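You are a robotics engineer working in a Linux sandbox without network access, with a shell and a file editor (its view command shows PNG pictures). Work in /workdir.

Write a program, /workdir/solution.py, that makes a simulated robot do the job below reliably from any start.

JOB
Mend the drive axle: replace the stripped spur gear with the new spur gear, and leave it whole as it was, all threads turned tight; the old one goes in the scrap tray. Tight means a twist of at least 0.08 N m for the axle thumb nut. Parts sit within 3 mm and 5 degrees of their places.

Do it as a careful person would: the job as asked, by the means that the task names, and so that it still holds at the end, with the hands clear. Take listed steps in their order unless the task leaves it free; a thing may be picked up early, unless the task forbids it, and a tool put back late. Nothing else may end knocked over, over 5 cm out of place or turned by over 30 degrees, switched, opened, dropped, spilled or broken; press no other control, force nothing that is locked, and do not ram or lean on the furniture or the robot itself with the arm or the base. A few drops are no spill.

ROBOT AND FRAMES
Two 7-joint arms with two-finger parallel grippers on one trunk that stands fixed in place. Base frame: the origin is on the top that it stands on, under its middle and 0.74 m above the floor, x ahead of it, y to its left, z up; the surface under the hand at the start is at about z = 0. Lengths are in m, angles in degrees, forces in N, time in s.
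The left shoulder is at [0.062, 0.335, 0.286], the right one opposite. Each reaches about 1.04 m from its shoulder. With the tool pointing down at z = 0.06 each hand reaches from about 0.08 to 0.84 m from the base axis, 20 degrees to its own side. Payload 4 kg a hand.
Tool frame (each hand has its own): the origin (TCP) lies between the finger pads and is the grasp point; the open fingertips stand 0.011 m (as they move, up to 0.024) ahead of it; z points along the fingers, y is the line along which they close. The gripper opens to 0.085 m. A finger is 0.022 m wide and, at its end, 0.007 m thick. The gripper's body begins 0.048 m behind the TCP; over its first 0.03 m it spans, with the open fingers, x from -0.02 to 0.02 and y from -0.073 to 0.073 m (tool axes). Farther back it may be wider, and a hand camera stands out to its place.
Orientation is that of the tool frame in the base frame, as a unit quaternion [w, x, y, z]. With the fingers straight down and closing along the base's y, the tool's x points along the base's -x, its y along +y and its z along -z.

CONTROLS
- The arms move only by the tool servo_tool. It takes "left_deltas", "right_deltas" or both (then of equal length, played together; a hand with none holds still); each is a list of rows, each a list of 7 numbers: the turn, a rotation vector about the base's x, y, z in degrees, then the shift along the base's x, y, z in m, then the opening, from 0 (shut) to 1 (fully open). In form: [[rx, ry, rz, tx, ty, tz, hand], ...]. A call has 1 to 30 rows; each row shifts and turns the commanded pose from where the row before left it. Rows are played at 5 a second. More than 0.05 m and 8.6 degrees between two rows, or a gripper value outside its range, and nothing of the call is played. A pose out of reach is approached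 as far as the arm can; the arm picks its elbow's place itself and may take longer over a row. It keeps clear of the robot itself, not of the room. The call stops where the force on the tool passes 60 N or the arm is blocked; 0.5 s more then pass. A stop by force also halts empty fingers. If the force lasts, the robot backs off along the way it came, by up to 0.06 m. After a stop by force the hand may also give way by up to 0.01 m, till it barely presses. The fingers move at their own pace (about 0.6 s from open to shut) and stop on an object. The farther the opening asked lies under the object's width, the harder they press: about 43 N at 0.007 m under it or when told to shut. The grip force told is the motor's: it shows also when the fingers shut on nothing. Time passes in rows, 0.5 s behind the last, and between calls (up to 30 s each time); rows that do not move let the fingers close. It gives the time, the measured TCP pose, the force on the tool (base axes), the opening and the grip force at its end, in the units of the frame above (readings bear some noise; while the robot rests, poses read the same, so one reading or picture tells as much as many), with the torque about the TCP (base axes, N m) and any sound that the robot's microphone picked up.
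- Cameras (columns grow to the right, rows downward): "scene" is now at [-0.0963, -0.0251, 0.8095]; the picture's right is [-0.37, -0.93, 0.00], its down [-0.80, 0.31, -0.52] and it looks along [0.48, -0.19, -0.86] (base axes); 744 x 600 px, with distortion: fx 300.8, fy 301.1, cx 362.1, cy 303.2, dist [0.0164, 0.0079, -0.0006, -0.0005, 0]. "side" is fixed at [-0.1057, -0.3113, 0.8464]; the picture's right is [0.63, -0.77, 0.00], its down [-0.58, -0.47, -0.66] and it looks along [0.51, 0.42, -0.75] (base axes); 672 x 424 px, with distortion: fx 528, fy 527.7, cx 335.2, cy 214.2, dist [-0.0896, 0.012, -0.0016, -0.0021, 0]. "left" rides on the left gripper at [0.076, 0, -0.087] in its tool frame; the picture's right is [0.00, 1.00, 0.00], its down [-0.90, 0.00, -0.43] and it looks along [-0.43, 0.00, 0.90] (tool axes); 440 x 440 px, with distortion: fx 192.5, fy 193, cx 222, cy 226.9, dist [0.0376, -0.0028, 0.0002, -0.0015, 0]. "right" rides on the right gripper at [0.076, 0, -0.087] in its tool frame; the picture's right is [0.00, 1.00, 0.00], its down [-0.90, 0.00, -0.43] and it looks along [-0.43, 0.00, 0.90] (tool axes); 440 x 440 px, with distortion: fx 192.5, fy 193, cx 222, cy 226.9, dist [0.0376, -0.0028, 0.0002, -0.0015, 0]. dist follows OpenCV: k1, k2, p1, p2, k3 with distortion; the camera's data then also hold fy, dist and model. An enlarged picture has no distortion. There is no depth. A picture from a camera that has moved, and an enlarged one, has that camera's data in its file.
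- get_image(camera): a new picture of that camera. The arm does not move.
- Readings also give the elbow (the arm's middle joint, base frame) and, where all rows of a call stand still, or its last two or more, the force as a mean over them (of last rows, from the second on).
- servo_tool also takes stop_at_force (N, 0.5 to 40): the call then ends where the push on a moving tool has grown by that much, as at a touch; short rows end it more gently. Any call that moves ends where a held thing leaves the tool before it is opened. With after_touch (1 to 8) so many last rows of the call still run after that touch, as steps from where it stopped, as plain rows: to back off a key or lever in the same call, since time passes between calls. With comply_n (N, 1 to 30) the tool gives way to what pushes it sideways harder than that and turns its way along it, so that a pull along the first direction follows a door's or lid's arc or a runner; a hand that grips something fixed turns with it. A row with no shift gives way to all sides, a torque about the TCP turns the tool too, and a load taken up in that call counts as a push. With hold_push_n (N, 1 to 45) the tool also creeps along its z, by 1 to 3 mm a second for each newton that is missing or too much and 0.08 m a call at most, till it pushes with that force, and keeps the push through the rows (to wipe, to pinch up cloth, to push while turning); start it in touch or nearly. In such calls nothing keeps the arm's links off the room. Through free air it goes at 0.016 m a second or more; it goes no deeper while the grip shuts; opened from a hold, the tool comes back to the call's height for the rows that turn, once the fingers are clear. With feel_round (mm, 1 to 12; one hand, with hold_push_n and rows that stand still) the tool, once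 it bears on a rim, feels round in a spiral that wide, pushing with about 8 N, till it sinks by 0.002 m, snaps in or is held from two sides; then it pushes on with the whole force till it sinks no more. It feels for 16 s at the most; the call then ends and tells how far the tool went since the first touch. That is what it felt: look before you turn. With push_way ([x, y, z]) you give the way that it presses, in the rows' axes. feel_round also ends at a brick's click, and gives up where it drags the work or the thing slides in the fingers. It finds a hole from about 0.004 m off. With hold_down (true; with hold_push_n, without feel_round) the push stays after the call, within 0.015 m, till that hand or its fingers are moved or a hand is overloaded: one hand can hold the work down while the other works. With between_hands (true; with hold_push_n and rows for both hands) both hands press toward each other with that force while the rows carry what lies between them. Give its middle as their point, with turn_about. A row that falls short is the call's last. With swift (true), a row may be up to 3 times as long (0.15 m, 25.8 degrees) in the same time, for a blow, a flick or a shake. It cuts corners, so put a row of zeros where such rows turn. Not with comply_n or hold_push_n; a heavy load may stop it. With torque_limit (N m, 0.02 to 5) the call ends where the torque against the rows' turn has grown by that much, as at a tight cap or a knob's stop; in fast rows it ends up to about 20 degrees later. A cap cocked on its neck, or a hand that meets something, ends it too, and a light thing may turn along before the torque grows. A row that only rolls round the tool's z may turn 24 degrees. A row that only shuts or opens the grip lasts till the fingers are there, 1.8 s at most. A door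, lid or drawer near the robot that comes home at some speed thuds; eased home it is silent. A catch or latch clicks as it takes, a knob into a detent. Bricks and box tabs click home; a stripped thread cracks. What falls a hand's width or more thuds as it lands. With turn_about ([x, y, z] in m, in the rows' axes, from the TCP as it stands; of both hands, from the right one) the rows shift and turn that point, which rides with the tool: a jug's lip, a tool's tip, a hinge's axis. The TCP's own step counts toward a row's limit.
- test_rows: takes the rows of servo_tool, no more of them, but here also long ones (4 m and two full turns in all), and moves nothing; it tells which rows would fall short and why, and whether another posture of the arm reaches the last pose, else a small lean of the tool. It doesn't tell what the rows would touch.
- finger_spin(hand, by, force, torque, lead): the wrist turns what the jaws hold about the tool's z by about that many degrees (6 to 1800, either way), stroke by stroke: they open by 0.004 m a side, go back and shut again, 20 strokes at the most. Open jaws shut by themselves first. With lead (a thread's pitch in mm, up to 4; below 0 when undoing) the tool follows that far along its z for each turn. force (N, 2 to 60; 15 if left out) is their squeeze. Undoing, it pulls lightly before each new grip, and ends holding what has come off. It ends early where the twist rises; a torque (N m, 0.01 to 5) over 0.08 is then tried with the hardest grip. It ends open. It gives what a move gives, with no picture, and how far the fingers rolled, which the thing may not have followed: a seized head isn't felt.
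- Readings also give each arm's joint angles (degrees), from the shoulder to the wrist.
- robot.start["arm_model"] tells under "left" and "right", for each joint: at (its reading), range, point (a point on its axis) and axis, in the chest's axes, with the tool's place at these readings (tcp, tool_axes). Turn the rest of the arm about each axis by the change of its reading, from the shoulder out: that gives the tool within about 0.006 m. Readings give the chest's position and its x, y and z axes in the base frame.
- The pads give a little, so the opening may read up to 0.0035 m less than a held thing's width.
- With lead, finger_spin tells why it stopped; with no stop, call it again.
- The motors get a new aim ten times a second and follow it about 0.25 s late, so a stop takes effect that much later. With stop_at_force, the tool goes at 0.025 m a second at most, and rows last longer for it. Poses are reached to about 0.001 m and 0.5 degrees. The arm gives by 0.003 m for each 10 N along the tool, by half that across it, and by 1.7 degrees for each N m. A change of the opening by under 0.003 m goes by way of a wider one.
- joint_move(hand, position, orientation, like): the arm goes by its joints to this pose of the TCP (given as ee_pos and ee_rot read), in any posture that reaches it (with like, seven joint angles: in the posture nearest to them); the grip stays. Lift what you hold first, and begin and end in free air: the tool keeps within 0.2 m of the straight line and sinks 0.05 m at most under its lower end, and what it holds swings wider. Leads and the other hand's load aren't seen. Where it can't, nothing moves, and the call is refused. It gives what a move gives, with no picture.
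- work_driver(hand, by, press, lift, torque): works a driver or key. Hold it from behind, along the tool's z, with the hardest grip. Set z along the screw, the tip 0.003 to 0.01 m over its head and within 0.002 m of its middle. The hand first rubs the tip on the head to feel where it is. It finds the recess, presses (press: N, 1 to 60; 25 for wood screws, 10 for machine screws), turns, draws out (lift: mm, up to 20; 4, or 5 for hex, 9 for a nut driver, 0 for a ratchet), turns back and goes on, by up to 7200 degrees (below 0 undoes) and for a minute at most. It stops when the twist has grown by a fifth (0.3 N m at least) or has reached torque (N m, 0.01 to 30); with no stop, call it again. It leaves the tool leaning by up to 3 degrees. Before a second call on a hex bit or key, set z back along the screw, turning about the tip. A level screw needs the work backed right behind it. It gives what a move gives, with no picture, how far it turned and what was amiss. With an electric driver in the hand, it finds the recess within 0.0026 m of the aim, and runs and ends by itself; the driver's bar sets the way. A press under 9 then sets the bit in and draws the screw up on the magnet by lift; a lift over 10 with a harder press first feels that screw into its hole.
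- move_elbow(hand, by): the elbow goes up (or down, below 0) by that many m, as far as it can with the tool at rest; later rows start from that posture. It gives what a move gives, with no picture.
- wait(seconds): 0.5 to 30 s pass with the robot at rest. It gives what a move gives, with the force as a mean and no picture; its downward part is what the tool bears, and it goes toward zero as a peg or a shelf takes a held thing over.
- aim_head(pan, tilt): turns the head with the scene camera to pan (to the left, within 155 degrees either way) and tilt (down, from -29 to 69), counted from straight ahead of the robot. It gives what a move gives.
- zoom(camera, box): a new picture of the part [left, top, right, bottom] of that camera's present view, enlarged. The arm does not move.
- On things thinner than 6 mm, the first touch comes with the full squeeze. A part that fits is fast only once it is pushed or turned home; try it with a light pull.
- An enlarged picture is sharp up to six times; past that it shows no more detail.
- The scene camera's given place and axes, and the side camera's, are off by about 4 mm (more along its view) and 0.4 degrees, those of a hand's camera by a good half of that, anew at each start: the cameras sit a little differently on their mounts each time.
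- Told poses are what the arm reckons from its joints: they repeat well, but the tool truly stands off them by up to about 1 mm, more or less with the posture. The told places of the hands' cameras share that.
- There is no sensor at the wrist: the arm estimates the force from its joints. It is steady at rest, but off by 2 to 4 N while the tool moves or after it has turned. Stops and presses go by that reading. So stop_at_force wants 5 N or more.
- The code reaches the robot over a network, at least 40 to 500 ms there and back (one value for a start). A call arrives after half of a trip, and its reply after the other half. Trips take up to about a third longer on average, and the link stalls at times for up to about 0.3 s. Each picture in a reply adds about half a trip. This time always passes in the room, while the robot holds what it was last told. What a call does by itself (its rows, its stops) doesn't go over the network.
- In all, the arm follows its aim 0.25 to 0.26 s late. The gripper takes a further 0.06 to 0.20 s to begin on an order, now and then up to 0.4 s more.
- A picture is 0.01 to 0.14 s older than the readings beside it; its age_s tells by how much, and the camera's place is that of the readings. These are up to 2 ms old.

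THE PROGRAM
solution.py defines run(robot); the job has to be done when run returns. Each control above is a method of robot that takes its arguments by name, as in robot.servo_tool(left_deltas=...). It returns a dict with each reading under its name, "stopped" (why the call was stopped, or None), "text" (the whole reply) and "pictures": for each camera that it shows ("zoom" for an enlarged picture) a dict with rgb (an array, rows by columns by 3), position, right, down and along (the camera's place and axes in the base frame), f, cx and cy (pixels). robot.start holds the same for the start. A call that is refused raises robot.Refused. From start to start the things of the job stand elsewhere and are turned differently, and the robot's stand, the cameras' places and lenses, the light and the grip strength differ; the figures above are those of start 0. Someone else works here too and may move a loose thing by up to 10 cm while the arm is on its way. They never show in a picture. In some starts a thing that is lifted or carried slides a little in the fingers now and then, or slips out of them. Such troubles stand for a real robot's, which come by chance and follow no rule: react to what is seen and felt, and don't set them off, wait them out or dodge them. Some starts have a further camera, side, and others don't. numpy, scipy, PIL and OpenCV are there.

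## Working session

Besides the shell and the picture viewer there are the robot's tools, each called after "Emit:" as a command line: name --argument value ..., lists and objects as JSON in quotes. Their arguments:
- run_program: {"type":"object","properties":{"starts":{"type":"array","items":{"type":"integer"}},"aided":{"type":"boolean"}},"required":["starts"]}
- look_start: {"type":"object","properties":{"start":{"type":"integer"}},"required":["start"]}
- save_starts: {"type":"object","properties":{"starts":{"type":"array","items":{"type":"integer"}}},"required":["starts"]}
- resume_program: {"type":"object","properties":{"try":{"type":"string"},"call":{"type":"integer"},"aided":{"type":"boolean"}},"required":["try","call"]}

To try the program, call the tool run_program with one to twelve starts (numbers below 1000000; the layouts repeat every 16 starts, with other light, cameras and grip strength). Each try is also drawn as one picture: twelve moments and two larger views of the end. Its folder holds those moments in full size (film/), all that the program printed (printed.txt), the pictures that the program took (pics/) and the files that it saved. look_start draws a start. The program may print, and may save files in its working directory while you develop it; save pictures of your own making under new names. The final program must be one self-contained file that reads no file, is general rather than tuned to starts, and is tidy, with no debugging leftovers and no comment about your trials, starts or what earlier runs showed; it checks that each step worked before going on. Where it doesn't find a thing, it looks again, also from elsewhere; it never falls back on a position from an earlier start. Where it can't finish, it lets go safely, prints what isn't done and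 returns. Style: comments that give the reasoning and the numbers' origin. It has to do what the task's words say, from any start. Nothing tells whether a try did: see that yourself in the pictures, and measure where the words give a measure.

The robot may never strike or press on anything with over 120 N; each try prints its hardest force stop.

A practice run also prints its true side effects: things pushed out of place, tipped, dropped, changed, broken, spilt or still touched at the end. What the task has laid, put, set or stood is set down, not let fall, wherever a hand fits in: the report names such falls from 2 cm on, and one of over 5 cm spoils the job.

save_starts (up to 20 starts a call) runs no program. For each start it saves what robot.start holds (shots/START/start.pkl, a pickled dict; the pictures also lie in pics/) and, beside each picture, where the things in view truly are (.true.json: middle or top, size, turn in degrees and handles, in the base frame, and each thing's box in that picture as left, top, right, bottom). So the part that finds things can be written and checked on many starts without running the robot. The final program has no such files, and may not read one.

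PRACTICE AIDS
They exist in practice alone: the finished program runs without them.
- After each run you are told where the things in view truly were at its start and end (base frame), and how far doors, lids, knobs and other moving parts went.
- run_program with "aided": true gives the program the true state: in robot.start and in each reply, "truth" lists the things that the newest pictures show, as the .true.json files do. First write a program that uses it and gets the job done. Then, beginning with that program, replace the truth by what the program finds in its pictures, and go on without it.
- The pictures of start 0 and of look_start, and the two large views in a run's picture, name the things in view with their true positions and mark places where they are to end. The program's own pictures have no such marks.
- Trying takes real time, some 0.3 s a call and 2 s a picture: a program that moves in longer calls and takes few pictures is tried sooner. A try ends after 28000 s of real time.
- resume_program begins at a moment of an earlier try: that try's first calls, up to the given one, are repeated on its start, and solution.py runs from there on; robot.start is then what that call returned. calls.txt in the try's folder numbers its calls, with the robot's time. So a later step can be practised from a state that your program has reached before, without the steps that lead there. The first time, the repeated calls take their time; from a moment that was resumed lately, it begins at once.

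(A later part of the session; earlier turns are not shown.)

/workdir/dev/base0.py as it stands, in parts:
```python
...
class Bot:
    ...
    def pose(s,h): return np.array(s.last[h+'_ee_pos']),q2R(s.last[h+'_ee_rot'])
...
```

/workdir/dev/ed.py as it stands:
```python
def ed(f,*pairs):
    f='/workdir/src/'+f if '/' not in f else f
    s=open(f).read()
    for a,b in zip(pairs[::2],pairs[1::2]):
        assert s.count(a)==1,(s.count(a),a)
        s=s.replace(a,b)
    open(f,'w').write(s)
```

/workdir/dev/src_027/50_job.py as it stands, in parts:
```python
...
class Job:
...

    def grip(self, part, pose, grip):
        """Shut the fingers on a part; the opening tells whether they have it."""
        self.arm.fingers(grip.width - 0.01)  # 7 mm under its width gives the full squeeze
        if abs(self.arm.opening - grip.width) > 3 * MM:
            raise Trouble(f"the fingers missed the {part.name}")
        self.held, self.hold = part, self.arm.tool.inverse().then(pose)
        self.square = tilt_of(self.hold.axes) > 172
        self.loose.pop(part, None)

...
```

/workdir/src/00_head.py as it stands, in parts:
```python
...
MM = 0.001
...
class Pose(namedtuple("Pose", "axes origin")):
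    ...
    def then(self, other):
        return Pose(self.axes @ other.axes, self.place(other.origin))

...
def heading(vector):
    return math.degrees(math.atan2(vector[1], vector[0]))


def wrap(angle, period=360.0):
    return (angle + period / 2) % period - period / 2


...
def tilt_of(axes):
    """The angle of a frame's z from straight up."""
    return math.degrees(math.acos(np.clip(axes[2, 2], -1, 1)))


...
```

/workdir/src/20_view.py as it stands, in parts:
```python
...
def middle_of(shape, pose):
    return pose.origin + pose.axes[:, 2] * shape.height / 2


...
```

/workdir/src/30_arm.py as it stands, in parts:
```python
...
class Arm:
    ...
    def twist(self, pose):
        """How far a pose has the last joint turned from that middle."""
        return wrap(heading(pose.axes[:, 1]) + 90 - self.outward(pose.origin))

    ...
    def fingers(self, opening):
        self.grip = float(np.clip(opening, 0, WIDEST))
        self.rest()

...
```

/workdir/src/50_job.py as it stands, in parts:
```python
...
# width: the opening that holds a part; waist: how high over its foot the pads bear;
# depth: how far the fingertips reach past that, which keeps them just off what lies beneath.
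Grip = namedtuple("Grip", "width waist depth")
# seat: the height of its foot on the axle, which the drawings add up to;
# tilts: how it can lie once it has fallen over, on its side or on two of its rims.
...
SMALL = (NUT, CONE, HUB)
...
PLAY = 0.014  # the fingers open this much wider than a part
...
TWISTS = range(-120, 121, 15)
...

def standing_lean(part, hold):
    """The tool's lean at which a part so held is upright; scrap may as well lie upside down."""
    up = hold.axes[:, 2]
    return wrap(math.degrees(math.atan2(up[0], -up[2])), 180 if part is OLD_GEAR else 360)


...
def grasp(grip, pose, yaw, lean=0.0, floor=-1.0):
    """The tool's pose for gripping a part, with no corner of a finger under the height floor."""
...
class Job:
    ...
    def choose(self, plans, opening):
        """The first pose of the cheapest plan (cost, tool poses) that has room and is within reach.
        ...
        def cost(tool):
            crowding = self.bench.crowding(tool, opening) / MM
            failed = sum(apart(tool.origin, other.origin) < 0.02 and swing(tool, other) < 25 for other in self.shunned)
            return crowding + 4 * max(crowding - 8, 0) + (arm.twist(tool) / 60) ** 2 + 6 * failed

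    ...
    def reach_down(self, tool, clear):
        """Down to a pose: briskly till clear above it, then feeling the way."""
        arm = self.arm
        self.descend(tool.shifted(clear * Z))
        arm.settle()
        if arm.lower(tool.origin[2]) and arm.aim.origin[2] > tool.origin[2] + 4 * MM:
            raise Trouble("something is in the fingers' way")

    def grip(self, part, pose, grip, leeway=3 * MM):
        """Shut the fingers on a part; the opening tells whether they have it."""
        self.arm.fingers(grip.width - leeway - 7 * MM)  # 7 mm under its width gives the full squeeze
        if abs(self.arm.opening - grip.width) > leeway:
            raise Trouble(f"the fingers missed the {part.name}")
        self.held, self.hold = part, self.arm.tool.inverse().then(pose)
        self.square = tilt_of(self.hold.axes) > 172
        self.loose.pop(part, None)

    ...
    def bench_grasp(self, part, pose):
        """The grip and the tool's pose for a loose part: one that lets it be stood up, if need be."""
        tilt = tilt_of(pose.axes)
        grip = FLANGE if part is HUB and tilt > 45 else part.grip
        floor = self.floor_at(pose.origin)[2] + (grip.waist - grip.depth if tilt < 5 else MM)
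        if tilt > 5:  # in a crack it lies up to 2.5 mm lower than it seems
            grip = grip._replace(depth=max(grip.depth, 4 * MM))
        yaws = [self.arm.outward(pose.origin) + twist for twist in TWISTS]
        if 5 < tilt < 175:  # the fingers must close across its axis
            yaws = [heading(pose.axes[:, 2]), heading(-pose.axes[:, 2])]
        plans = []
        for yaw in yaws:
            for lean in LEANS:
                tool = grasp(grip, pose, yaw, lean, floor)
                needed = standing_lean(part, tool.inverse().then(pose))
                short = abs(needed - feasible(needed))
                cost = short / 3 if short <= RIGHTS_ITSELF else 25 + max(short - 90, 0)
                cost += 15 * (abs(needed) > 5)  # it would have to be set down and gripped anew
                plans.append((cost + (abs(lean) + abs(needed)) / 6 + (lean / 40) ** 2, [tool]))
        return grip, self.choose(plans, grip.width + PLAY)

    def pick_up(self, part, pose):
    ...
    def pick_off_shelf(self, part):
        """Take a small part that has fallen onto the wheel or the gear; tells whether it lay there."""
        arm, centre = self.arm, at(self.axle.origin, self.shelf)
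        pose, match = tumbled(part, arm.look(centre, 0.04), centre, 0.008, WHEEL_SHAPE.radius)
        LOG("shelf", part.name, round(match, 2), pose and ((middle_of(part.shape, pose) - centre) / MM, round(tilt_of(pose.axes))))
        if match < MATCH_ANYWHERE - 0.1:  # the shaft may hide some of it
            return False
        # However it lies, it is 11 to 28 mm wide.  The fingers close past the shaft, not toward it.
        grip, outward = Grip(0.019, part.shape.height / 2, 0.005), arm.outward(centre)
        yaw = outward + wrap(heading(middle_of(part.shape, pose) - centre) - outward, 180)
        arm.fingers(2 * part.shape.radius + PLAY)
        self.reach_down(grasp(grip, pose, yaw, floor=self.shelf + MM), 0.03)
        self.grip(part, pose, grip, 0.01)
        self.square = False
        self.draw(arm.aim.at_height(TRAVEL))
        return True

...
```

```bash
cd /workdir; cat dev/probe_stage.py; cat dev/probe_mc.py; cat dev/build.py; cat dev/shim.py; cat runs/033_start24/printed.txt | cut -c1-260 | head -90
```

```text
import random
_steps3=Job.steps
def _get(j,part,lean,arm=None):
    a=j.use(arm or j.worker)
    if j.held is None:
        pose=j.loose[part];j.survey(pose.place(part.shape.hull));j.bench.clear(pose.origin,0.04)
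        c=j.robot.truth[{NUT:'axle thumb nut',NEW_GEAR:'new spur gear'}.get(part,part.name)][0];pose=Pose(UPRIGHT,at(c,0))
        tool=j.choose([(0,[grasp(part.grip,pose,a.outward(pose.origin)+t,lean,part.grip.waist-part.grip.depth)]) for t in TWISTS],part.grip.width+PLAY)
        a.fingers(part.grip.width+PLAY);a.travel(tool);j.reach_down(tool,part.shape.height+4*MM);j.grip(part,pose,part.grip);a.rise()
    return a
def _let(j,part,tool):
    a=j.arm;a.travel(tool);a.move(tool,5*MM,12);w=a.opening;a.fingers(w+0.004);a.fingers(w+0.008);j.held=None;a.rise();j.lost_at=j.axle;LOG('DROPPED',part.name,((tool.origin-j.axle.origin)/MM).round())
def _flip(j,part):
    _get(j,part,-40)
    _let(j,part,j.choose([(c,[j.laying(part,j.hold,spot,t,66).shifted(0.012*Z)]) for c,spot in j.free_spots(0.04,8) for t in TWISTS],0.06))
def _plate(j,part):
    lean=-24;a=_get(j,part,lean);j.survey();k=45*(abs(j.axle.origin[0]-0.175)<0.02)
    P=[(random.random()*20,at(j.axle.origin+turn(Z,b+k)@X*0.036,PLATE)) for b in (90,180,270)]
    _let(j,part,j.choose([(c,[j.laying(part,j.hold,p,t,lean)]) for c,p in P for t in TWISTS],0.024))
def _gap(j,part):
    a=_get(j,part,-40,j.arms[1]);k=45*(abs(j.axle.origin[0]-0.175)<0.02)
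    P=[j.axle.origin+turn(Z,k)@np.array([random.uniform(0.0,0.24),-0.335+random.uniform(-.004,.004),0]) for _ in range(5)]
    _let(j,part,next(filter(a.reaches,(j.laying(part,j.hold,p,random.uniform(-100,100),10) for p in P*4))))
def _right(j,part): j.obtain(part,True);j.set_aside(part)
def _steps4(j):
    out=_steps3(j)[:4]
    for f,p in ((_gap,CONE),(_gap,NUT),(_flip,NEW_GEAR),(_plate,CONE),(_plate,NUT)):
        out+=[('stage '+p.name,f,j,p),('right '+p.name,_right,j,p)]
    return out
Job.steps=_steps4
import random
_move=Arm.move;_count={}
def _move2(a,pose,step=0.03,force=None):
    j=a.robot.job
    if j.held and a.gripping and sum(_count.values())<4 and not _count.get((j.held,j.k)) and j.k<12:
        rows=a.rows(pose,step);way=np.linalg.norm(pose.origin-a.aim.origin)
        if random.random()<(0.13 if apart(pose.origin,a.aim.origin)>0.03 else 0.07 if way>0.03 else 0.03):
            k=random.randrange(min(len(rows),26));_count[(j.held,j.k)]=1
            d=a.deltas(rows[:k+3]+[np.zeros(6)]*2);key=list(d)[0];d[key]=d[key][:30]
            for r in d[key][k:]: r[6]=(a.opening+0.006)/WIDEST
            a.reply=a.robot.servo_tool(**d,**({'stop_at_force':force} if force else {}))
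            LOG('DROPPED',j.held.name,((a.tool.origin-j.axle.origin)/MM).round());a.rest()
            a.give_up('probe '+j.held.name)
    return _move(a,pose,step,force)
Arm.move=_move2
import glob,sys,re
s=''.join(open(f).read() for f in sorted(glob.glob('/workdir/src/*.py')))
if 'final' in sys.argv: s=re.sub(r'(?m)^\s*LOG\(.*\n','',s) if 0 else ''.join(l for l in s.splitlines(True) if not l.lstrip().startswith('LOG('))
else:
    s+=open('/workdir/dev/shim.py').read()
    for f in sys.argv[1:]: s+='\n'+open(f).read()
open('/workdir/solution.py','w').write(s);compile(s,'solution.py','exec');print(s.count('\n'),'lines')

# ---- dev shim
import base64,sys,pickle,traceback,time
np.set_printoptions(precision=2,suppress=True,linewidth=220)
_log=None
def LOG(*a):
    print(*a,file=_log or sys.stdout)
class Proxy:
    def __init__(s,r): s._r=r;s.start=r.start;s.Refused=r.Refused;s.last=r.start;s.n=0;s.truth={};s.job=None
    def __getattr__(s,name):
        def call(**kw):
            s.n+=1
            try: r=getattr(s._r,name)(**kw)
            except s.Refused as e: LOG('  !REFUSED',name,e);s.n-=1;raise
            h=s.job.arm.side if s.job and s.job.arm else 'left'
            if name=='zoom':
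                z=dict(r['pictures']['zoom']);z['camera']=kw['camera'];z['truth']=r.get('truth')
                z['state']={k:v for k,v in s.last.items() if k not in('pictures','arm_model')}
                j=s.job
                if j and j.arm: z['mount']=j.arm.mount;z['axle']=tuple(j.axle);z['head_error']=j.head_error
                who=sys._getframe(3).f_code.co_name
                z['rgb']=None;pickle.dump(z,open(f'v{s.n:03d}_{who}.pkl','wb'));cv2.imwrite(f'v{s.n:03d}_{who}.png',r['pictures']['zoom']['rgb'][:,:,::-1])
                LOG(f'  #{s.n} zoom',kw['camera'],who)
                for o in r.get('truth') or []:
                    if 'centre' in o:
                        t=(o['centre'],o.get('yaw'),o.get('tilt'))
                        if s.truth.get(o['name'])!=t and any(k in o['name'] for k in('gear','hub','wheel','cone','axle','tray')): LOG('      TRUE',o['name'],*t)
                        s.truth[o['name']]=t
            elif name=='test_rows':
                s.n-=0
                if 'short' in r['text']: LOG(f'  #{s.n} test',r['text'][:150])
            elif 'clock' in r:
                s.last=r;h=kw.get('hand',h)
                extra=[l for l in r['text'].split('\n') if not l.startswith(('clock','left_','right_','chest','head','stopped')) and 'joints allow' not in l]
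                fr=sys._getframe(1);who=fr.f_code.co_name if fr.f_code.co_name!='play' else fr.f_back.f_code.co_name
                LOG(f'  #{s.n} {who} t',r['clock'],np.array(r[h+'_ee_pos'])*1000,'F',r[h+'_contact_force'],'o',r[h+'_opening'],'g',r[h+'_grasp_force'],'j',np.round(r[h+'_joint angles']).astype(int),'|',(r['stopped'] or '')[:150],[e[:200] for e in extra] or '')
            return r
        return call
_run=run;_init=Job.__init__
def _init2(self,robot): _init(self,robot);robot.job=self
Job.__init__=_init2
_print=print
def print(*a,**k):
    _print(*a,**k)
    if 'file' not in k and _log: _print('PRINT',*a,file=_log)
def run(robot):
    global _log
    _log=open('log.txt','w',buffering=1)
    try: _run(Proxy(robot))
    except Exception: print(traceback.format_exc()[-900:])
_persist=Job.persist;_steps=Job.steps;RESUME=None
_P=[NUT,CONE,WHEEL,HUB,OLD_GEAR,NEW_GEAR]
def _t(p): return None if p is None else (p.axes.tolist(),p.origin.tolist())
def _u(p): return None if p is None else Pose(np.array(p[0]),np.array(p[1]))
def _persist2(j,step,*parts):
    j.k=getattr(j,'k',-1)+1
    if j.arm:
        st=dict(k=j.k,centre=j.centre.tolist(),first=base64.b64encode(cv2.imencode('.jpg',j.first_view.rgb,[1,95])[1]).decode(),side=j.worker.side,mount=j.worker.mount.tolist(),he=j.head_error.tolist(),axle=_t(j.axle),tray=_t(j.tray),
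            loose={p.name:_t(v) for p,v in j.loose.items()},spins={p.name:j.spins[p.shape] for p in _P if p.shape in j.spins})
        open(f'state{j.k:02d}_call{j.robot.n}.py','w').write(f'RESUME={st!r}\nRESUME["n"]={j.robot.n}\n')
    return _persist(j,step,*parts)
def _steps2(j):
    s=_steps(j);r=RESUME
    if not r: return s
    j.k=r['k']-1;j.worker=j.arm=[a for a in j.arms if a.side==r['side']][0];j.arm.mount=np.array(r['mount']);j.head_error=np.array(r['he']);j.axle=_u(r['axle']);j.tray=_u(r['tray'])
    j.arm.grip=min(j.arm.opening,WIDEST);j.robot.n=r['n']+4
    for p in _P:
        if p.name in r['loose']: j.loose[p]=_u(r['loose'][p.name])
        if p.name in r['spins']: j.spins[p.shape]=r['spins'][p.name]
    j.centre=np.array(r['centre']);v=j.survey();j.first_view=View(dict(rgb=cv2.imdecode(np.frombuffer(base64.b64decode(r['first']),'uint8'),1),f=v.f,cx=v.centre[0],cy=v.centre[1],position=v.eye,right=v.axes[:,0],down=v.axes[:,1],along=v.axes[:,2]))
    return s[r['k']:]
Job.persist=_persist2;Job.steps=_steps2;_run2=run
def run(robot):
    if RESUME:
        r=robot.wait(seconds=0.5);r['pictures']={c:robot.get_image(camera=c)['pictures'][c] for c in('left','right','scene')}
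        r['arm_model']=robot.start.get('arm_model') or ARM_MODEL;robot.start=r
    _run2(robot)
ARM_MODEL={'left': {'at': [17.08, 8.26, -21.79, 82.94, 2.95, 89.14, 140.94], 'range': [[-175.0, 175.0], [-126.0, 126.0], [-175.0, 175.0], [2.0, 145.0], [-175.0, 175.0], [-117.0, 117.0], [-175.0, 175.0]], 'point': [[0.06, 0.33, -0.1283], [0.0616, 0.3351, 0.0], [0.0923, 0.3324, 0.2082], [0.1172, 0.3185, 0.4168], [0.2759, 0.1833, 0.4149], [0.3585, 0.1169, 0.4137], [0.3588, 0.1161, 0.2463]], 'axis': [[0.0, 0.0, -1.0], [0.2937, 0.9559, 0.0], [0.1373, -0.0422, 0.9896], [0.6238, 0.7798, -0.0533], [0.7805, -0.6251, -0.0107], [0.6251, 0.7805, -0.0018], [0.0022, -0.0041, -1.0]], 'slides': [False, False, False, False, False, False, False], 'tcp': [0.3591, 0.1155, 0.1042], 'tool_axes': [[-1.0, -0.0064, -0.0022], [-0.0064, 1.0, -0.0041], [0.0022, -0.0041, -1.0]]}, 'right': {'at': [-11.24, 16.89, -46.0, 85.71, 12.12, 82.5, 144.77], 'range': [[-175.0, 175.0], [-126.0, 126.0], [-175.0, 175.0], [2.0, 145.0], [-175.0, 175.0], [-117.0, 117.0], [-175.0, 175.0]], 'point': [[0.06, -0.33, -0.1283], [0.059, -0.3353, 0.0], [0.1177, -0.3534, 0.2013], [0.1742, -0.3602, 0.404], [0.3398, -0.2361, 0.3783], [0.4256, -0.1756, 0.3645], [0.4256, -0.1753, 0.1971]], 'axis': [[0.0, 0.0, 1.0], [0.195, 0.9808, 0.0], [-0.2849, 0.0566, -0.9569], [-0.5397, 0.8155, 0.209], [-0.8112, -0.5701, 0.1297], [-0.5749, 0.8182, 0.0008], [-0.0002, -0.0011, 1.0]], 'slides': [False, False, False, False, False, False, False], 'tcp': [0.4256, -0.1751, 0.055], 'tool_axes': [[-1.0, 0.0023, -0.0002], [0.0023, 1.0, 0.0011], [0.0002, 0.0011, -1.0]]}}
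Trying again: the fingers missed the thrust cone.
Trying again: the fingers missed the thrust cone.
Trying again: the thrust cone slipped out.
Trying again: the thrust cone is not to be found within reach.
Trying again: the thrust cone is not to be found within reach.
Stopped: the thrust cone is not to be found within reach. Not done: right thrust cone; stage thumb nut; right thumb nut; stage new gear; right new gear; stage thrust cone; right thrust cone; stage thumb nut; right thumb nut.
```

```bash
cd /workdir; grep -n "DROPPED" runs/033_start24/log.txt; awk '/DROPPED/{p=1} p' runs/033_start24/log.txt | grep -v " test " | cut -c1-230 | head -100
```

```text
151:DROPPED thrust cone [ 134. -320.   31.]
DROPPED thrust cone [ 134. -320.   31.]
===== right thrust cone
  #122 move t 405.6 [276.7 -70.5 176.9] F [-0.3, 1.6, 1.3] o 0.0235 g 0.0 j [ 50  14   0 117   0  49   0] |  
  #123 move t 406.6 [276.6 -70.7 227.3] F [0.5, 1.1, -0.7] o 0.0235 g 0.1 j [ 50   9   0 112   0  58   0] |  
  #124 take_posture t 411.6 [ 407.1 -290.8  855.4] F [0.7, 0.8, 2.6] o 0.0235 g 0.1 j [ 25  -1  17  16   2 105   0] |  
  #125 take_posture t 415.7 [276.3 -69.8 228.4] F [-0.8, -0.3, 0.0] o 0.0295 g 0.0 j [60 24 -3 91  1 65 -1] |  
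  #126 move t 416.7 [276.9 -68.8 177.1] F [-0.8, -1.0, 1.1] o 0.0295 g 0.0 j [59 27 -3 96  1 56 -1] |  
  #127 rest t 418.3 [277.1 -69.6 177.4] F [-0.9, 0.2, 2.1] o 0.0853 g 0.1 j [59 27 -3 96  1 56 -1] |  
  #128 rest t 419.2 [277.1 -69.6 177.4] F [-1.1, 0.2, 1.5] o 0.0853 g 0.1 j [59 27 -3 96  1 56 -1] |  
  #129 zoom left on_axle
      TRUE thrust cone [0.411, -0.405, 0.005] -155.0 36
on_axle thrust cone 0.2 [-0.46 -0.28  4.21] 4.19
  #130 zoom left pick_off_shelf
shelf thrust cone 0.5 (array([ -0.1 , -12.38,   9.48]), 80)
  #131 move t 421.6 [277.1 -69.6 177.4] F [-1.2, 0.2, 0.7] o 0.0853 g 0.1 j [59 27 -3 96  1 56 -1] |  
  #132 move t 422.5 [277.2 -69.6 227.9] F [-0.8, -0.3, -0.6] o 0.0853 g 0.0 j [60 24 -1 92  0 64  0] |  
  #133 take_posture t 426.7 [344.6 126.9 856. ] F [-3.7, 1.2, -1.4] o 0.0853 g 0.0 j [ 41   0   7  14  -1 106   0] |  
  #134 zoom scene survey
tray 0.92 [296.  96.   0.]
sighted thrust cone [  90. -367.    0.] 0
  #135 zoom scene survey
tray 0.92 [296.  96.   0.]
  #136 take_posture t 433.8 [276.5 -69.8 227.9] F [0.1, -1.7, -0.5] o 0.0853 g 0.0 j [60 24 -2 92  0 65  0] |  
  #137 move t 434.8 [276.6 -69.7 178.3] F [-0.2, 0.2, 1.3] o 0.0853 g 0.6 j [60 27 -2 96  1 57 -1] |  
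  #191 move t 439.6 [276.5 -69.5 178.5] F [0.5, 0.7, 0.2] o 0.0853 g 0.0 j [60 27 -2 96  1 57 -1] |  
  #192 move t 440.6 [277.2 -69.4 228.6] F [-0.1, -0.1, -1.7] o 0.0853 g 0.0 j [60 24 -2 91  1 65 -1] |  
  #193 take_posture t 444.7 [344.3 126.4 855.9] F [-3.3, 1.1, 0.5] o 0.0853 g 0.0 j [ 41   0   5  16   1 104  -1] |  
  #194 zoom scene survey
tray 0.92 [296.  96.   0.]
  #195 take_posture t 451.0 [276.5 -70.  227.6] F [-0.4, 1.9, 2.0] o 0.0235 g 0.0 j [ 48  10  -2 112   0  58   0] |  
  #196 move t 452.0 [277.1 -69.5 178.3] F [-0.2, 1.6, 1.1] o 0.0235 g 0.0 j [ 48  14  -3 117   1  49  -1] |  
sighted thrust cone [ 409. -404.    0.] 0
  #197 zoom scene survey
tray 0.92 [296.  96.   0.]
choose right [ 407. -397.   30.] 29.3 [(119, -40, 4.6)] 2
  #199 rest t 455.2 [277.2 -69.5 178.7] F [-0.7, 1.0, 0.8] o 0.0435 g 0.1 j [ 48  14  -3 117   1  49  -1] |  
  #200 move t 458.4 [ 406.5 -397.5  177.8] F [-1.8, -2.2, -0.5] o 0.0435 g 0.0 j [ 30  20   8 128  52  49  45] |  
  #201 move t 462.8 [ 406.6 -397.1   83.4] F [1.5, 0.5, 0.9] o 0.0435 g 0.1 j [ 33  36  14 133  67  35  22] |  
  #202 rest t 463.7 [ 406.6 -396.9   83.5] F [1.6, 0.7, 1.2] o 0.0435 g 0.0 j [ 33  36  14 133  67  35  23] |  
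  #203 zoom right study
pick thrust cone [(0.39, 117, -47), (0.45, 117, -78), (0.34, 119, 167), (0.33, 117, 45), (0.46, 90, -165), (0.46, 90, 125), (0.45, 90, 128), (0.34, 90, 33), (0.37, 0, -69), (0.3, 180, 14)]
pick odd 0.84 36
choose right [ 412. -393.   27.] 8.4 [(-80, 40, 11.6)] 1
  #205 rest t 466.9 [ 406.6 -396.9   83.5] F [1.8, 0.7, 1.2] o 0.0295 g 0.1 j [ 33  36  14 133  67  35  23] |  
  #206 move t 468.6 [ 406.3 -396.4  178.4] F [1.8, 0.7, 1.7] o 0.0295 g 0.0 j [ 30  20   9 128  52  49  45] |  
  #207 move t 475.1 [ 410.1 -393.8  178.1] F [1.1, 1.8, 2.2] o 0.0295 g 0.1 j [ 64  20  64 130  15  29 -77] |  
  #208 move t 476.7 [ 410.4 -392.7  177.9] F [2.1, 1.5, 3.0] o 0.0295 g 0.1 j [ 65  40  67 118   4  47 -97] |  
  #209 move t 477.7 [ 409.6 -393.1  228.3] F [1.2, 1.4, 1.3] o 0.0295 g 0.0 j [ 69  35  72 114   8  54 -96] |  
  #210 take_posture t 481.5 [ 411.4 -392.8  228.2] F [1.9, 1.8, 3.4] o 0.0295 g 0.1 j [  22   21    1  112   39   69 -133] |  
  #211 move t 482.5 [ 411.4 -393.4  178. ] F [0.8, 2.2, 2.4] o 0.0295 g 0.0 j [  23   26    2  116   42   62 -140] |  
  #212 move t 488.3 [ 411.8 -393.3   50.4] F [1.6, -1.9, 0.9] o 0.0295 g 0.0 j [  25   44    6  120   51   45 -157] |  
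  #213 rest t 489.2 [ 411.7 -393.4   50.6] F [1.5, -1.7, 1.1] o 0.0295 g 0.1 j [  25   44    6  120   51   45 -157] |  
  #214 zoom right study
pick thrust cone [(0.73, 35, 90)]
  #215 move t 490.2 [ 412.5 -388.4   50.7] F [0.2, 0.2, -0.4] o 0.0295 g 0.0 j [  26   44    5  120   50   46 -157] |  
  #216 settle t 491.4 [ 412.6 -388.1   49.8] F [-0.3, 1.1, -0.2] o 0.0295 g 0.1 j [  25   44    5  120   51   45 -157] |  
  #217 settle t 492.5 [ 411.6 -388.2   49.4] F [0.0, 1.0, -0.5] o 0.0295 g 0.0 j [  25   44    5  120   50   46 -156] |  
  #218 settle t 493.7 [ 411.8 -388.2   49.9] F [-1.4, 1.4, -0.9] o 0.0295 g 0.1 j [  25   44    5  120   50   45 -157] |  
  #219 move t 496.7 [ 412.3 -388.4   27.7] F [-0.3, -0.9, 1.0] o 0.0295 g 0.0 j [  26   47    6  120   52   42 -159] |  
  #220 rest t 498.0 [ 413.5 -385.4   29.3] F [0.2, 3.3, 5.4] o 0.0035 g 0.3 j [  26   47    6  120   52   43 -159] |  
PRINT Trying again: the fingers missed the thrust cone.
  #221 rest t 499.0 [ 413.5 -385.4   29.3] F [0.4, 3.3, 5.7] o 0.0032 g 1.1 j [  26   47    6  120   52   43 -159] |  
  #222 rest t 500.6 [ 413.4 -385.3   29.4] F [0.2, -0.6, 1.8] o 0.01 g 0.0 j [  26   47    6  120   51   43 -159] |  
  #223 move t 502.5 [ 412.  -388.2  178.9] F [-0.6, -0.7, -1.6] o 0.01 g 0.1 j [  24   26    3  116   41   62 -139] |  
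  #224 zoom scene survey
      TRUE thrust cone [0.414, -0.405, 0.005] -155.0 35
tray 0.92 [296.  96.   0.]
choose right [ 409. -399.   30.] 29.3 [(119, -40, 4.7)] 1
  #226 rest t 505.2 [ 412.2 -388.2  178.2] F [0.0, 0.0, -0.9] o 0.044 g 0.1 j [  24   26    3  116   41   62 -139] |  
  #227 move t 511.9 [ 409.2 -396.4  178.6] F [0.1, 1.7, -1.2] o 0.044 g 0.1 j [-19  30 -43 111  46  73  32] |  
  #228 move t 513.5 [ 409.6 -397.6  178.4] F [-0.7, -1.0, -0.4] o 0.044 g 0.1 j [-11  27 -44 126  64  69  32] |  
  #229 move t 518.0 [ 408.7 -398.6   83.1] F [1.8, -0.5, -2.2] o 0.044 g 0.0 j [ -4  43 -37 131  79  66  11] |  
  #230 rest t 518.9 [ 409.  -398.6   83.5] F [1.9, -0.4, -2.5] o 0.044 g 0.1 j [ -4  43 -37 131  79  66  11] |  
  #231 zoom right study
pick thrust cone [(0.42, 117, -50), (0.44, 118, -75), (0.38, 119, 42), (0.33, 120, 167), (0.45, 90, 122), (0.49, 90, -165), (0.35, 90, 35), (0.32, 90, -148), (0.34, 0, -65), (0.37, 180, 7)]
pick odd 0.87 35
choose right [ 415. -398.   28.] 21.3 [(-79, 24, 11.8)] 1
  #233 rest t 522.3 [ 408.9 -398.6   83.4] F [2.0, -0.3, -1.9] o 0.03 g 0.2 j [ -4  43 -37 131  79  66  11] |  
  #234 move t 523.7 [ 409.3 -398.1  179. ] F [0.1, 1.0, -1.3] o 0.03 g 0.1 j [-12  27 -45 126  64  69  32] |  
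  #235 move t 530.3 [ 414.9 -398.7  178.3] F [1.6, 1.2, -0.9] o 0.03 g 0.0 j [ -5  15 -11 120  30  46 -99] |  
  #236 move t 531.4 [ 415.6 -398.   178.7] F [1.7, 0.9, 0.6] o 0.03 g 0.1 j [   2   20   -8  115   33   55 -123] |  
  #237 move t 533.5 [ 415.2 -398.    51.6] F [1.9, 1.2, 1.3] o 0.03 g 0.1 j [   8   36   -1  123   46   35 -141] |  
  #238 rest t 534.5 [ 415.4 -398.    52. ] F [1.7, 1.4, 1.1] o 0.03 g 0.0 j [   8   36   -1  123   46   35 -141] |  
  #239 zoom right study
pick thrust cone [(0.82, 36, 91)]
  #240 move t 535.4 [ 416.4 -394.6   51.7] F [1.5, -0.2, 0.4] o 0.03 g 0.0 j [   9   36   -1  122   46   35 -141] |  
  #241 settle t 536.6 [ 415.  -394.4   51.9] F [1.3, 1.4, 1.0] o 0.03 g 0.1 j [   9   36   -1  123   46   35 -142] |  
  #242 settle t 537.7 [ 415.1 -394.6   50.6] F [1.9, 1.5, 0.6] o 0.03 g 0.0 j [   9   36   -1  123   46   35 -142] |  
  #243 settle t 539.0 [ 415.4 -394.5   52. ] F [1.7, 1.1, 0.1] o 0.03 g 0.0 j [   9   36   -1  122   46   35 -142] |  
  #244 move t 541.9 [ 416.  -394.3   28.4] F [-0.7, 0.4, 0.3] o 0.03 g 0.1 j [  10   40    1  123   48   32 -145] |  
  #245 rest t 543.8 [ 416.6 -392.4   31.6] F [-0.3, 4.0, 8.4] o 0.0107 g 23.0 j [  10   39    1  123   48   32 -144] |  
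PRINT Trying again: the fingers missed the thrust cone.
  #246 rest t 544.8 [ 416.6 -392.3   31.7] F [-0.7, 3.9, 7.5] o 0.0107 g 21.9 j [  10   39    1  123   48   32 -144] |  
  #247 rest t 547.0 [ 417.5 -390.9   33.9] F [1.4, -1.3, -1.7] o 0.0175 g 0.1 j [  10   39    0  123   48   32 -144] |  
  #248 move t 548.9 [ 415.  -393.8  178.7] F [-1.0, -0.4, -0.8] o 0.0175 g 0.1 j [   4   20   -6  115   32   55 -122] |  
  #249 zoom scene survey
      TRUE thrust cone [0.415, -0.405, 0.006] -154.0 34
tray 0.92 [296.  96.   0.]
choose right [ 412. -399.   30.] 29.3 [(119, -40, 6.5)] 1
  #251 rest t 551.5 [ 415.  -393.8  178.3] F [-1.0, -0.6, -1.0] o 0.0435 g 0.0 j [   4   20   -6  115   32   55 -122] |  
```

```bash
cd /workdir; awk '/DROPPED/{p++} p>=4' runs/033_start0/log.txt | grep -E "^(choose|PRINT|pick|DROPPED|=====|sighted)|TRUE" | cut -c1-200 | head -50; echo; awk '/DROPPED/{p++} p>=1' runs/033_start28/log.txt | grep -E "^(choose|PRINT|pick|DROPPED|=====|sighted)|TRUE" | cut -c1-200 | head -34
```

```text
DROPPED thrust cone [ 1. 37. 35.]
===== right thrust cone
      TRUE foam wheel [0.377, -0.07, 0.089] -91.0 0
      TRUE thrust cone [0.383, -0.03, 0.013] 110.0 90
      TRUE stripped spur gear [0.377, -0.07, 0.055] -91.0 0
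sighted thrust cone [385. -33.   0.] 0
choose left [385. -33.  33.] 0.0 [(120, 0, 34.9)] 1
pick thrust cone [(0.65, 90, 20), (0.3, 90, 0), (0.66, 90, 21), (0.45, 90, -32), (0.44, 112, 118), (0.43, 117, 90), (0.33, 119, 108), (0.34, 116, 134), (0.24, 0, 28), (0.19, 180, 164)]
pick odd 0.58 103
choose left [392. -29.  32.] 34.4 [(68, -24, 35.9)] 1
PRINT Trying again: something is in the hand's way.
      TRUE foam wheel [0.377, -0.07, 0.089] -96.0 0
      TRUE stripped spur gear [0.377, -0.07, 0.055] -95.0 0
choose left [385. -31.  33.] 0.0 [(120, 0, 32.9)] 1
pick thrust cone [(0.69, 90, 20), (0.33, 90, 1), (0.53, 90, 24), (0.51, 90, 172), (0.34, 118, 124), (0.36, 119, 103), (0.44, 117, 90), (0.29, 121, -63), (0.22, 0, 111), (0.18, 180, 113)]
pick odd 0.6 103
choose left [392. -29.  32.] 34.4 [(67, -24, 36.8)] 1
PRINT Trying again: something is in the hand's way.
      TRUE foam wheel [0.377, -0.07, 0.089] -98.0 0
      TRUE stripped spur gear [0.377, -0.07, 0.055] -97.0 0
choose left [385. -31.  33.] 0.0 [(120, 0, 32.1)] 1
pick thrust cone [(0.66, 90, 20), (0.49, 90, 25), (0.32, 90, 0), (0.52, 90, 170), (0.38, 119, 105), (0.47, 117, 89), (0.42, 113, 121), (0.25, 117, 77), (0.21, 0, -29), (0.2, 180, -152)]
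pick odd 0.6 104
choose left [392. -29.  32.] 39.0 [(-113, 24, 37.1)] 2
PRINT Trying again: something is in the hand's way.
      TRUE foam wheel [0.377, -0.07, 0.089] -100.0 0
      TRUE stripped spur gear [0.377, -0.07, 0.055] -98.0 0
choose left [385. -31.  33.] 0.0 [(120, 0, 32.1)] 1
pick thrust cone [(0.67, 90, 20), (0.49, 90, 25), (0.34, 90, -2), (0.49, 90, 170), (0.42, 119, 104), (0.47, 117, 90), (0.42, 115, 125), (0.29, 117, 77), (0.2, 0, 93), (0.21, 180, 165)]
pick odd 0.6 103
choose left [392. -29.  32.] 34.4 [(67, -24, 36.8)] 3
PRINT Trying again: something is in the hand's way.
      TRUE foam wheel [0.377, -0.07, 0.089] -103.0 0
      TRUE stripped spur gear [0.377, -0.07, 0.055] -100.0 0
choose left [385. -31.  33.] 0.0 [(120, 0, 32.1)] 1
pick thrust cone [(0.69, 90, 20), (0.55, 90, 24), (0.31, 90, 4), (0.31, 90, -17), (0.35, 118, 93), (0.46, 112, 104), (0.31, 114, 122), (0.28, 118, 72), (0.25, 180, 105), (0.22, 0, -87)]
pick odd 0.6 104
choose left [392. -29.  32.] 39.0 [(-113, 24, 37.1)] 2
PRINT Trying again: something is in the hand's way.
      TRUE foam wheel [0.377, -0.07, 0.089] -106.0 0
      TRUE stripped spur gear [0.377, -0.07, 0.055] -102.0 0
choose left [385. -31.  33.] 0.0 [(120, 0, 32.1)] 1
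pick thrust cone [(0.8, 90, 20), (0.51, 90, 25), (0.26, 90, -7), (0.29, 90, 6), (0.37, 114, 95), (0.45, 112, 101), (0.3, 118, 72), (0.31, 117, 16), (0.25, 180, -169), (0.22, 0, -64)]
choose left [393. -29.  32.] 34.4 [(67, -24, 35.9)] 1
PRINT Stopped: something is in the hand's way. Not done: right thrust cone; stage thumb nut; right thumb nut.

DROPPED thrust cone [ 116. -319.   32.]
===== right thrust cone
      TRUE thrust cone [0.397, -0.455, 0.005] 156.0 37
sighted thrust cone [ 170. -403.    0.] 0
choose left [ 180. -395.   28.] 34.8 [(-61, 54, 26.0)] 19
pick thrust cone [(0.14, 90, -165), (0.14, 90, 178), (0.12, 90, -150), (0.12, 90, -1), (0.1, 115, -30), (0.09, 116, 136), (0.1, 115, 73), (0.09, 118, 102), (0.07, 180, 9), (0.09, 0, 157)]
pick odd 0.18 80
sighted thrust cone [ 196. -435.    0.] 0
choose left [ 196. -434.   31.] 23.4 [(-30, 24, 0.0)] 13
pick thrust cone [(0.2, 90, -90), (0.21, 90, 90), (0.2, 90, 180), (0.18, 90, -100), (0.21, 117, 80), (0.18, 118, 91), (0.19, 117, 101), (0.09, 116, -170), (0.12, 0, 70), (0.07, 180, 136)]
pick odd 0.21 80
sighted thrust cone [ 392. -452.    0.] 0
choose right [ 392. -445.   30.] 29.3 [(-76, 40, 7.8)] 3
pick thrust cone [(0.39, 0, 138), (0.37, 180, 24), (0.5, 90, -90), (0.48, 90, 104), (0.36, 90, -72), (0.39, 90, 92), (0.37, 117, -90), (0.43, 111, -101), (0.36, 124, 91), (0.35, 119, -150)]
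pick odd 0.81 38
choose right [ 398. -442.   27.] 8.1 [(-71, 40, 23.0)] 1
pick thrust cone [(0.7, 38, 90)]
PRINT Trying again: the fingers missed the thrust cone.
      TRUE thrust cone [0.397, -0.455, 0.005] 156.0 38
choose right [ 397. -448.   30.] 29.3 [(119, -40, 7.8)] 1
pick thrust cone [(0.55, 121, -80), (0.44, 117, -91), (0.47, 114, -65), (0.41, 120, -105), (0.37, 90, 89), (0.43, 90, 103), (0.4, 90, 177), (0.39, 90, 110), (0.28, 180, -49), (0.27, 0, 136)]
pick odd 0.81 38
choose right [ 394. -436.   27.] 8.1 [(108, -40, 14.6)] 1
pick thrust cone [(0.23, 39, 90)]
pick odd 0.78 38
PRINT Trying again: the fingers missed the thrust cone.
choose right [ 393. -449.   29.] 0.0 [(105, 0, 12.1)] 1
pick thrust cone [(0.5, 180, -3), (0.56, 0, 100), (0.68, 126, -88), (0.66, 126, -85), (0.65, 125, -89), (0.44, 117, 90), (0.41, 90, 93), (0.36, 90, 160), (0.33, 90, 149), (0.41, 90, 77)]
pick odd 0.69 18
choose right [ 394. -447.   28.] 75.0 [(-69, 24, 16.5)] 2
pick thrust cone [(0.4, 123, -91)]
pick odd 0.86 38
      TRUE thrust cone [0.399, -0.456, 0.021] 154.0 35
choose right [304.  -2.  29.] 23.6 [(0, -11, 0.0)] 1
```

```bash
cd /workdir; cat dev/ed.py; cat > /tmp/e.py <<'EOF'
import sys; sys.path.insert(0,'/workdir/dev')
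from ed import ed
ed('50_job.py',
'''# depth: how far the fingertips reach past that, which keeps them just off what lies beneath.
Grip = namedtuple("Grip", "width waist depth")
''','''# depth: how far the fingertips reach past that, which keeps them just off what lies beneath;
# leeway: how far the opening may be off that width if the fingers do have the part.
Grip = namedtuple("Grip", "width waist depth leeway", defaults=[3 * MM])
''',
'''def standing_lean(part, hold):''','''def rough_grip(part):
    """A deep grip that gets a small part however it lies, by its sides or by its ends."""
    width, height = 2 * part.shape.radius, part.shape.height
    return Grip(width, height / 2, 0.01, width - height + 3 * MM)


def standing_lean(part, hold):''',
'''    def grip(self, part, pose, grip, leeway=3 * MM):
        """Shut the fingers on a part; the opening tells whether they have it."""
        self.arm.fingers(grip.width - leeway - 7 * MM)  # 7 mm under its width gives the full squeeze
        if abs(self.arm.opening - grip.width) > leeway:
''','''    def grip(self, part, pose, grip):
        """Shut the fingers on a part; the opening tells whether they have it."""
        self.arm.fingers(max(grip.width - grip.leeway - 7 * MM, 2 * MM))  # 7 mm under its width is the full squeeze
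        if abs(self.arm.opening - grip.width) > grip.leeway:
''',
'''        self.square = tilt_of(self.hold.axes) > 172
        self.loose.pop''','''        self.square = grip is part.grip and tilt_of(self.hold.axes) > 172
        self.loose.pop''',
'''        yaws = [self.arm.outward(pose.origin) + twist for twist in TWISTS]
        if 5 < tilt < 175:  # the fingers must close across its axis
            yaws = [heading(pose.axes[:, 2]), heading(-pose.axes[:, 2])]
        plans = []
''','''        yaws = [self.arm.outward(pose.origin) + twist for twist in TWISTS]
        if 5 < tilt < 175:  # the fingers must close across its axis
            yaws = [heading(pose.axes[:, 2]), heading(-pose.axes[:, 2])]
        plans, rough = [], []
''',
'''        return grip, self.choose(plans, grip.width + PLAY)
''','''        if 5 < tilt < 175 and part in SMALL:
            # Where those have no room, a rough grip gets it out into the open.  That is also the
            # first choice at a tilt that it could not keep by itself, as its height is unsure then.
            lodged = min(abs(tilt - own) for own in part.tilts) > 10
            cost = min(cost for cost, _ in plans) + (-15 if lodged else 15)
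            rough = [(cost + rank, [grasp(rough_grip(part), pose, yaws[0] + angle, floor=floor)])
                     for rank, angle in enumerate((0, 180, 90, -90, 45, -45, 135, -135))]
        tool = self.choose(plans + rough, grip.width + PLAY)
        return rough_grip(part) if any(tool is other for _, [other] in rough) else grip, tool
''',
'''        # However it lies, it is 11 to 28 mm wide.  The fingers close past the shaft, not toward it.
        grip, outward = Grip(0.019, part.shape.height / 2, 0.005), arm.outward(centre)
        yaw = outward + wrap(heading(middle_of(part.shape, pose) - centre) - outward, 180)
        arm.fingers(2 * part.shape.radius + PLAY)
        self.reach_down(grasp(grip, pose, yaw, floor=self.shelf + MM), 0.03)
        self.grip(part, pose, grip, 0.01)
        self.square = False
''','''        # The fingers close past the shaft, not toward it.
        grip, outward = rough_grip(part), arm.outward(centre)
        yaw = outward + wrap(heading(middle_of(part.shape, pose) - centre) - outward, 180)
        arm.fingers(grip.width + PLAY)
        self.reach_down(grasp(grip, pose, yaw, floor=self.shelf + MM), 0.03)
        self.grip(part, pose, grip)
''',
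'''(arm.twist(tool) / 60) ** 2 + 6 * failed''','''(arm.twist(tool) / 60) ** 2 + 10 * failed''')
EOF
python /tmp/e.py && python dev/build.py dev/probe_stage.py
```

```text
def ed(f,*pairs):
    f='/workdir/src/'+f if '/' not in f else f
    s=open(f).read()
    for a,b in zip(pairs[::2],pairs[1::2]):
        assert s.count(a)==1,(s.count(a),a)
        s=s.replace(a,b)
    open(f,'w').write(s)
1775 lines
```

```bash
cd /workdir; sed -i 's/for f,p in ((_gap,CONE),(_gap,NUT),(_flip,NEW_GEAR),(_plate,CONE),(_plate,NUT)):/for f,p in ((_plate,CONE),(_plate,NUT),(_plate,CONE),(_gap,CONE),(_gap,CONE),(_gap,NUT)):/' dev/probe_stage.py; python dev/build.py dev/probe_stage.py
```

```text
1775 lines
```

Emit:
run_program --starts '[0,24,28,3]' --aided true

```text
start 0: the program ran to its end; ended at 788 s after 347 calls; force stops 0; side effects: none; picture: runs/034_start0/film.png
truly, at the start (base frame, m): new spur gear middle [0.26, 0.032, 0.005], turned 86.0 degrees; foam wheel middle [0.377, -0.07, 0.089], turned -90.0 degrees; thrust cone middle [0.377, -0.07, 0.109], turned -90.0 degrees; axle thumb nut middle [0.377, -0.07, 0.122], turned -90.0 degrees; stripped spur gear middle [0.377, -0.07, 0.055], turned -90.0 degrees; scrap top [0.397, 0.095, 0.004], turned -87.0 degrees; drive axle leaflet middle [0.609, -0.025, 0.133], turned -98.0 degrees; scrap tray middle [0.397, 0.095, 0.013], turned -87.0 degrees; upper wishbone middle [0.38, 0.296, 0.004], turned -94.0 degrees; lower wishbone middle [0.293, 0.326, 0.023], turned -87.0 degrees; cross brace middle [0.462, 0.32, 0.004], turned -85.0 degrees
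truly, at the end (base frame, m): new spur gear middle [0.26, 0.032, 0.005], turned 86.0 degrees; foam wheel middle [0.377, -0.07, 0.089], turned -110.0 degrees; thrust cone middle [0.29, 0.104, 0.007], turned -54.0 degrees; axle thumb nut middle [0.376, -0.032, 0.011], turned -20.0 degrees; stripped spur gear middle [0.377, -0.07, 0.055], turned -97.0 degrees; scrap top [0.397, 0.095, 0.004], turned -87.0 degrees; drive axle leaflet middle [0.609, -0.025, 0.133], turned -98.0 degrees; scrap tray middle [0.397, 0.095, 0.013], turned -87.0 degrees; upper wishbone middle [0.38, 0.296, 0.004], turned -94.0 degrees
Trying again: something is in the fingers' way.
Trying again: something is in the fingers' way.
Trying again: something is in the hand's way.
Trying again: something is in the hand's way.
Trying again: something is in the hand's way.
Trying again: something is in the hand's way.
Trying again: something is in the hand's way.
Stopped: something is in the hand's way. Not done: right thumb nut; stage thrust cone; right thrust cone; stage thrust cone; right thrust cone; stage thrust cone; right thrust cone; stage thumb nut; right thumb nut.

start 24: the program ran to its end; ended at 649 s after 299 calls; force stops 0; side effects: none; picture: runs/034_start24/film.png
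truly, at the start (base frame, m): new spur gear middle [0.384, -0.107, 0.005], turned 16.0 degrees; foam wheel middle [0.277, -0.07, 0.089], turned -90.0 degrees; thrust cone middle [0.277, -0.07, 0.109], turned -90.0 degrees; axle thumb nut middle [0.277, -0.07, 0.122], turned -90.0 degrees; stripped spur gear middle [0.277, -0.07, 0.055], turned -90.0 degrees; scrap top [0.297, 0.095, 0.004], turned -87.0 degrees; drive axle leaflet middle [0.532, -0.098, 0.133], turned -91.0 degrees; scrap tray middle [0.297, 0.095, 0.013], turned -87.0 degrees; upper wishbone middle [0.28, 0.296, 0.004], turned -94.0 degrees; cross brace middle [0.362, 0.32, 0.004], turned -85.0 degrees; bumper plate middle [0.414, 0.355, 0.004], turned -93.0 degrees; lower wishbone middle [0.193, 0.326, 0.023], turned -87.0 degrees; kingpin spring middle [0.352, 0.395, 0.006], turned -90.0 degrees
truly, at the end (base frame, m): new spur gear middle [0.384, -0.107, 0.005], turned 16.0 degrees; drive hub middle [0.277, -0.07, 0.07], turned -94.0 degrees; foam wheel middle [0.277, -0.071, 0.089], turned -95.0 degrees; thrust cone middle [0.278, -0.033, 0.012], turned 30.0 degrees; axle thumb nut middle [0.162, -0.048, 0.006], turned -136.0 degrees; stripped spur gear middle [0.277, -0.07, 0.055], turned -93.0 degrees; scrap top [0.297, 0.095, 0.004], turned -87.0 degrees; scrap tray middle [0.297, 0.095, 0.013], turned -87.0 degrees; drive axle leaflet middle [0.532, -0.098, 0.133], turned -91.0 degrees; upper wishbone middle [0.28, 0.296, 0.004], turned -94.0 degrees; lower wishbone middle [0.193, 0.326, 0.023], turned -87.0 degrees; cross brace middle [0.362, 0.32, 0.004], turned -85.0 degrees
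Trying again: something is in the hand's way.
Trying again: something is in the hand's way.
Trying again: something is in the hand's way.
Trying again: something is in the hand's way.
Trying again: the thrust cone is not to be found within reach.
Stopped: the thrust cone is not to be found within reach. Not done: right thrust cone; stage thumb nut; right thumb nut; stage thrust cone; right thrust cone; stage thrust cone; right thrust cone; stage thrust cone; right thrust cone; stage thumb nut; right thumb nut.

start 28: the program ran to its end; ended at 511 s after 214 calls; force stops 0; side effects: none; picture: runs/034_start28/film.png
truly, at the start (base frame, m): new spur gear middle [0.304, -0.244, 0.005], turned 160.0 degrees; foam wheel middle [0.277, -0.12, 0.089], turned -90.0 degrees; thrust cone middle [0.277, -0.12, 0.109], turned -90.0 degrees; axle thumb nut middle [0.277, -0.12, 0.122], turned -90.0 degrees; stripped spur gear middle [0.277, -0.12, 0.055], turned -90.0 degrees; scrap top [0.183, -0.185, 0.004], turned -164.0 degrees; drive axle leaflet middle [0.538, -0.105, 0.133], turned -93.0 degrees; blue pit towel middle [0.291, -0.687, 0.021], its own corners [[0.255, -0.649, 0.001], [0.205, -0.758, 0.002], [0.441, -0.692, 0.001], [0.302, -0.578, 0.001]], 26% lying open
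truly, at the end (base frame, m): new spur gear middle [0.304, -0.244, 0.005], turned 160.0 degrees; foam wheel middle [0.278, -0.12, 0.089], turned -107.0 degrees; thrust cone middle [0.264, -0.157, 0.012], turned -168.0 degrees; axle thumb nut middle [0.174, -0.054, 0.006], turned -134.0 degrees; stripped spur gear middle [0.277, -0.12, 0.055], turned -101.0 degrees; scrap top [0.183, -0.185, 0.004], turned -164.0 degrees; scrap tray middle [0.183, -0.185, 0.013], turned -164.0 degrees; drive axle leaflet middle [0.538, -0.105, 0.133], turned -93.0 degrees
Trying again: something is in the fingers' way.
Trying again: something is in the hand's way.
Trying again: something is in the hand's way.
Trying again: something is in the hand's way.
Trying again: something is in the fingers' way.
Stopped: something is in the hand's way. Not done: right thrust cone; stage thumb nut; right thumb nut; stage thrust cone; right thrust cone; stage thrust cone; right thrust cone; stage thrust cone; right thrust cone; stage thumb nut; right thumb nut.

start 3: the program ran to its end; ended at 589 s after 269 calls; force stops 0; side effects: none; picture: runs/034_start3/film.png
truly, at the start (base frame, m): new spur gear middle [0.35, -0.268, 0.005], turned 35.0 degrees; foam wheel middle [0.327, -0.07, 0.089], turned -90.0 degrees; thrust cone middle [0.327, -0.07, 0.109], turned -90.0 degrees; axle thumb nut middle [0.327, -0.07, 0.122], turned -90.0 degrees; stripped spur gear middle [0.327, -0.07, 0.055], turned -90.0 degrees; scrap top [0.347, 0.095, 0.004], turned -87.0 degrees; drive axle leaflet middle [0.561, 0.039, 0.133], turned -85.0 degrees; scrap tray middle [0.347, 0.095, 0.013], turned -87.0 degrees; upper wishbone middle [0.33, 0.296, 0.004], turned -94.0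 degrees; cross brace middle [0.412, 0.32, 0.004], turned -85.0 degrees
truly, at the end (base frame, m): new spur gear middle [0.35, -0.268, 0.005], turned 35.0 degrees; foam wheel middle [0.327, -0.071, 0.089], turned 14.0 degrees; thrust cone middle [0.321, -0.03, 0.012], turned 27.0 degrees; axle thumb nut middle [0.304, -0.187, 0.006], turned 55.0 degrees; stripped spur gear middle [0.327, -0.07, 0.055], turned -76.0 degrees; scrap top [0.347, 0.095, 0.004], turned -87.0 degrees; scrap tray middle [0.347, 0.095, 0.013], turned -87.0 degrees; drive axle leaflet middle [0.561, 0.039, 0.133], turned -85.0 degrees; upper wishbone middle [0.33, 0.296, 0.004], turned -94.0 degrees
Trying again: the thrust cone is not to be found within reach.
Trying again: something is in the hand's way.
Trying again: something is in the hand's way.
Trying again: something is in the fingers' way.
Trying again: something is in the hand's way.
Stopped: something is in the hand's way. Not done: right thrust cone; stage thumb nut; right thumb nut; stage thrust cone; right thrust cone; stage thrust cone; right thrust cone; stage thrust cone; right thrust cone; stage thumb nut; right thumb nut.
```

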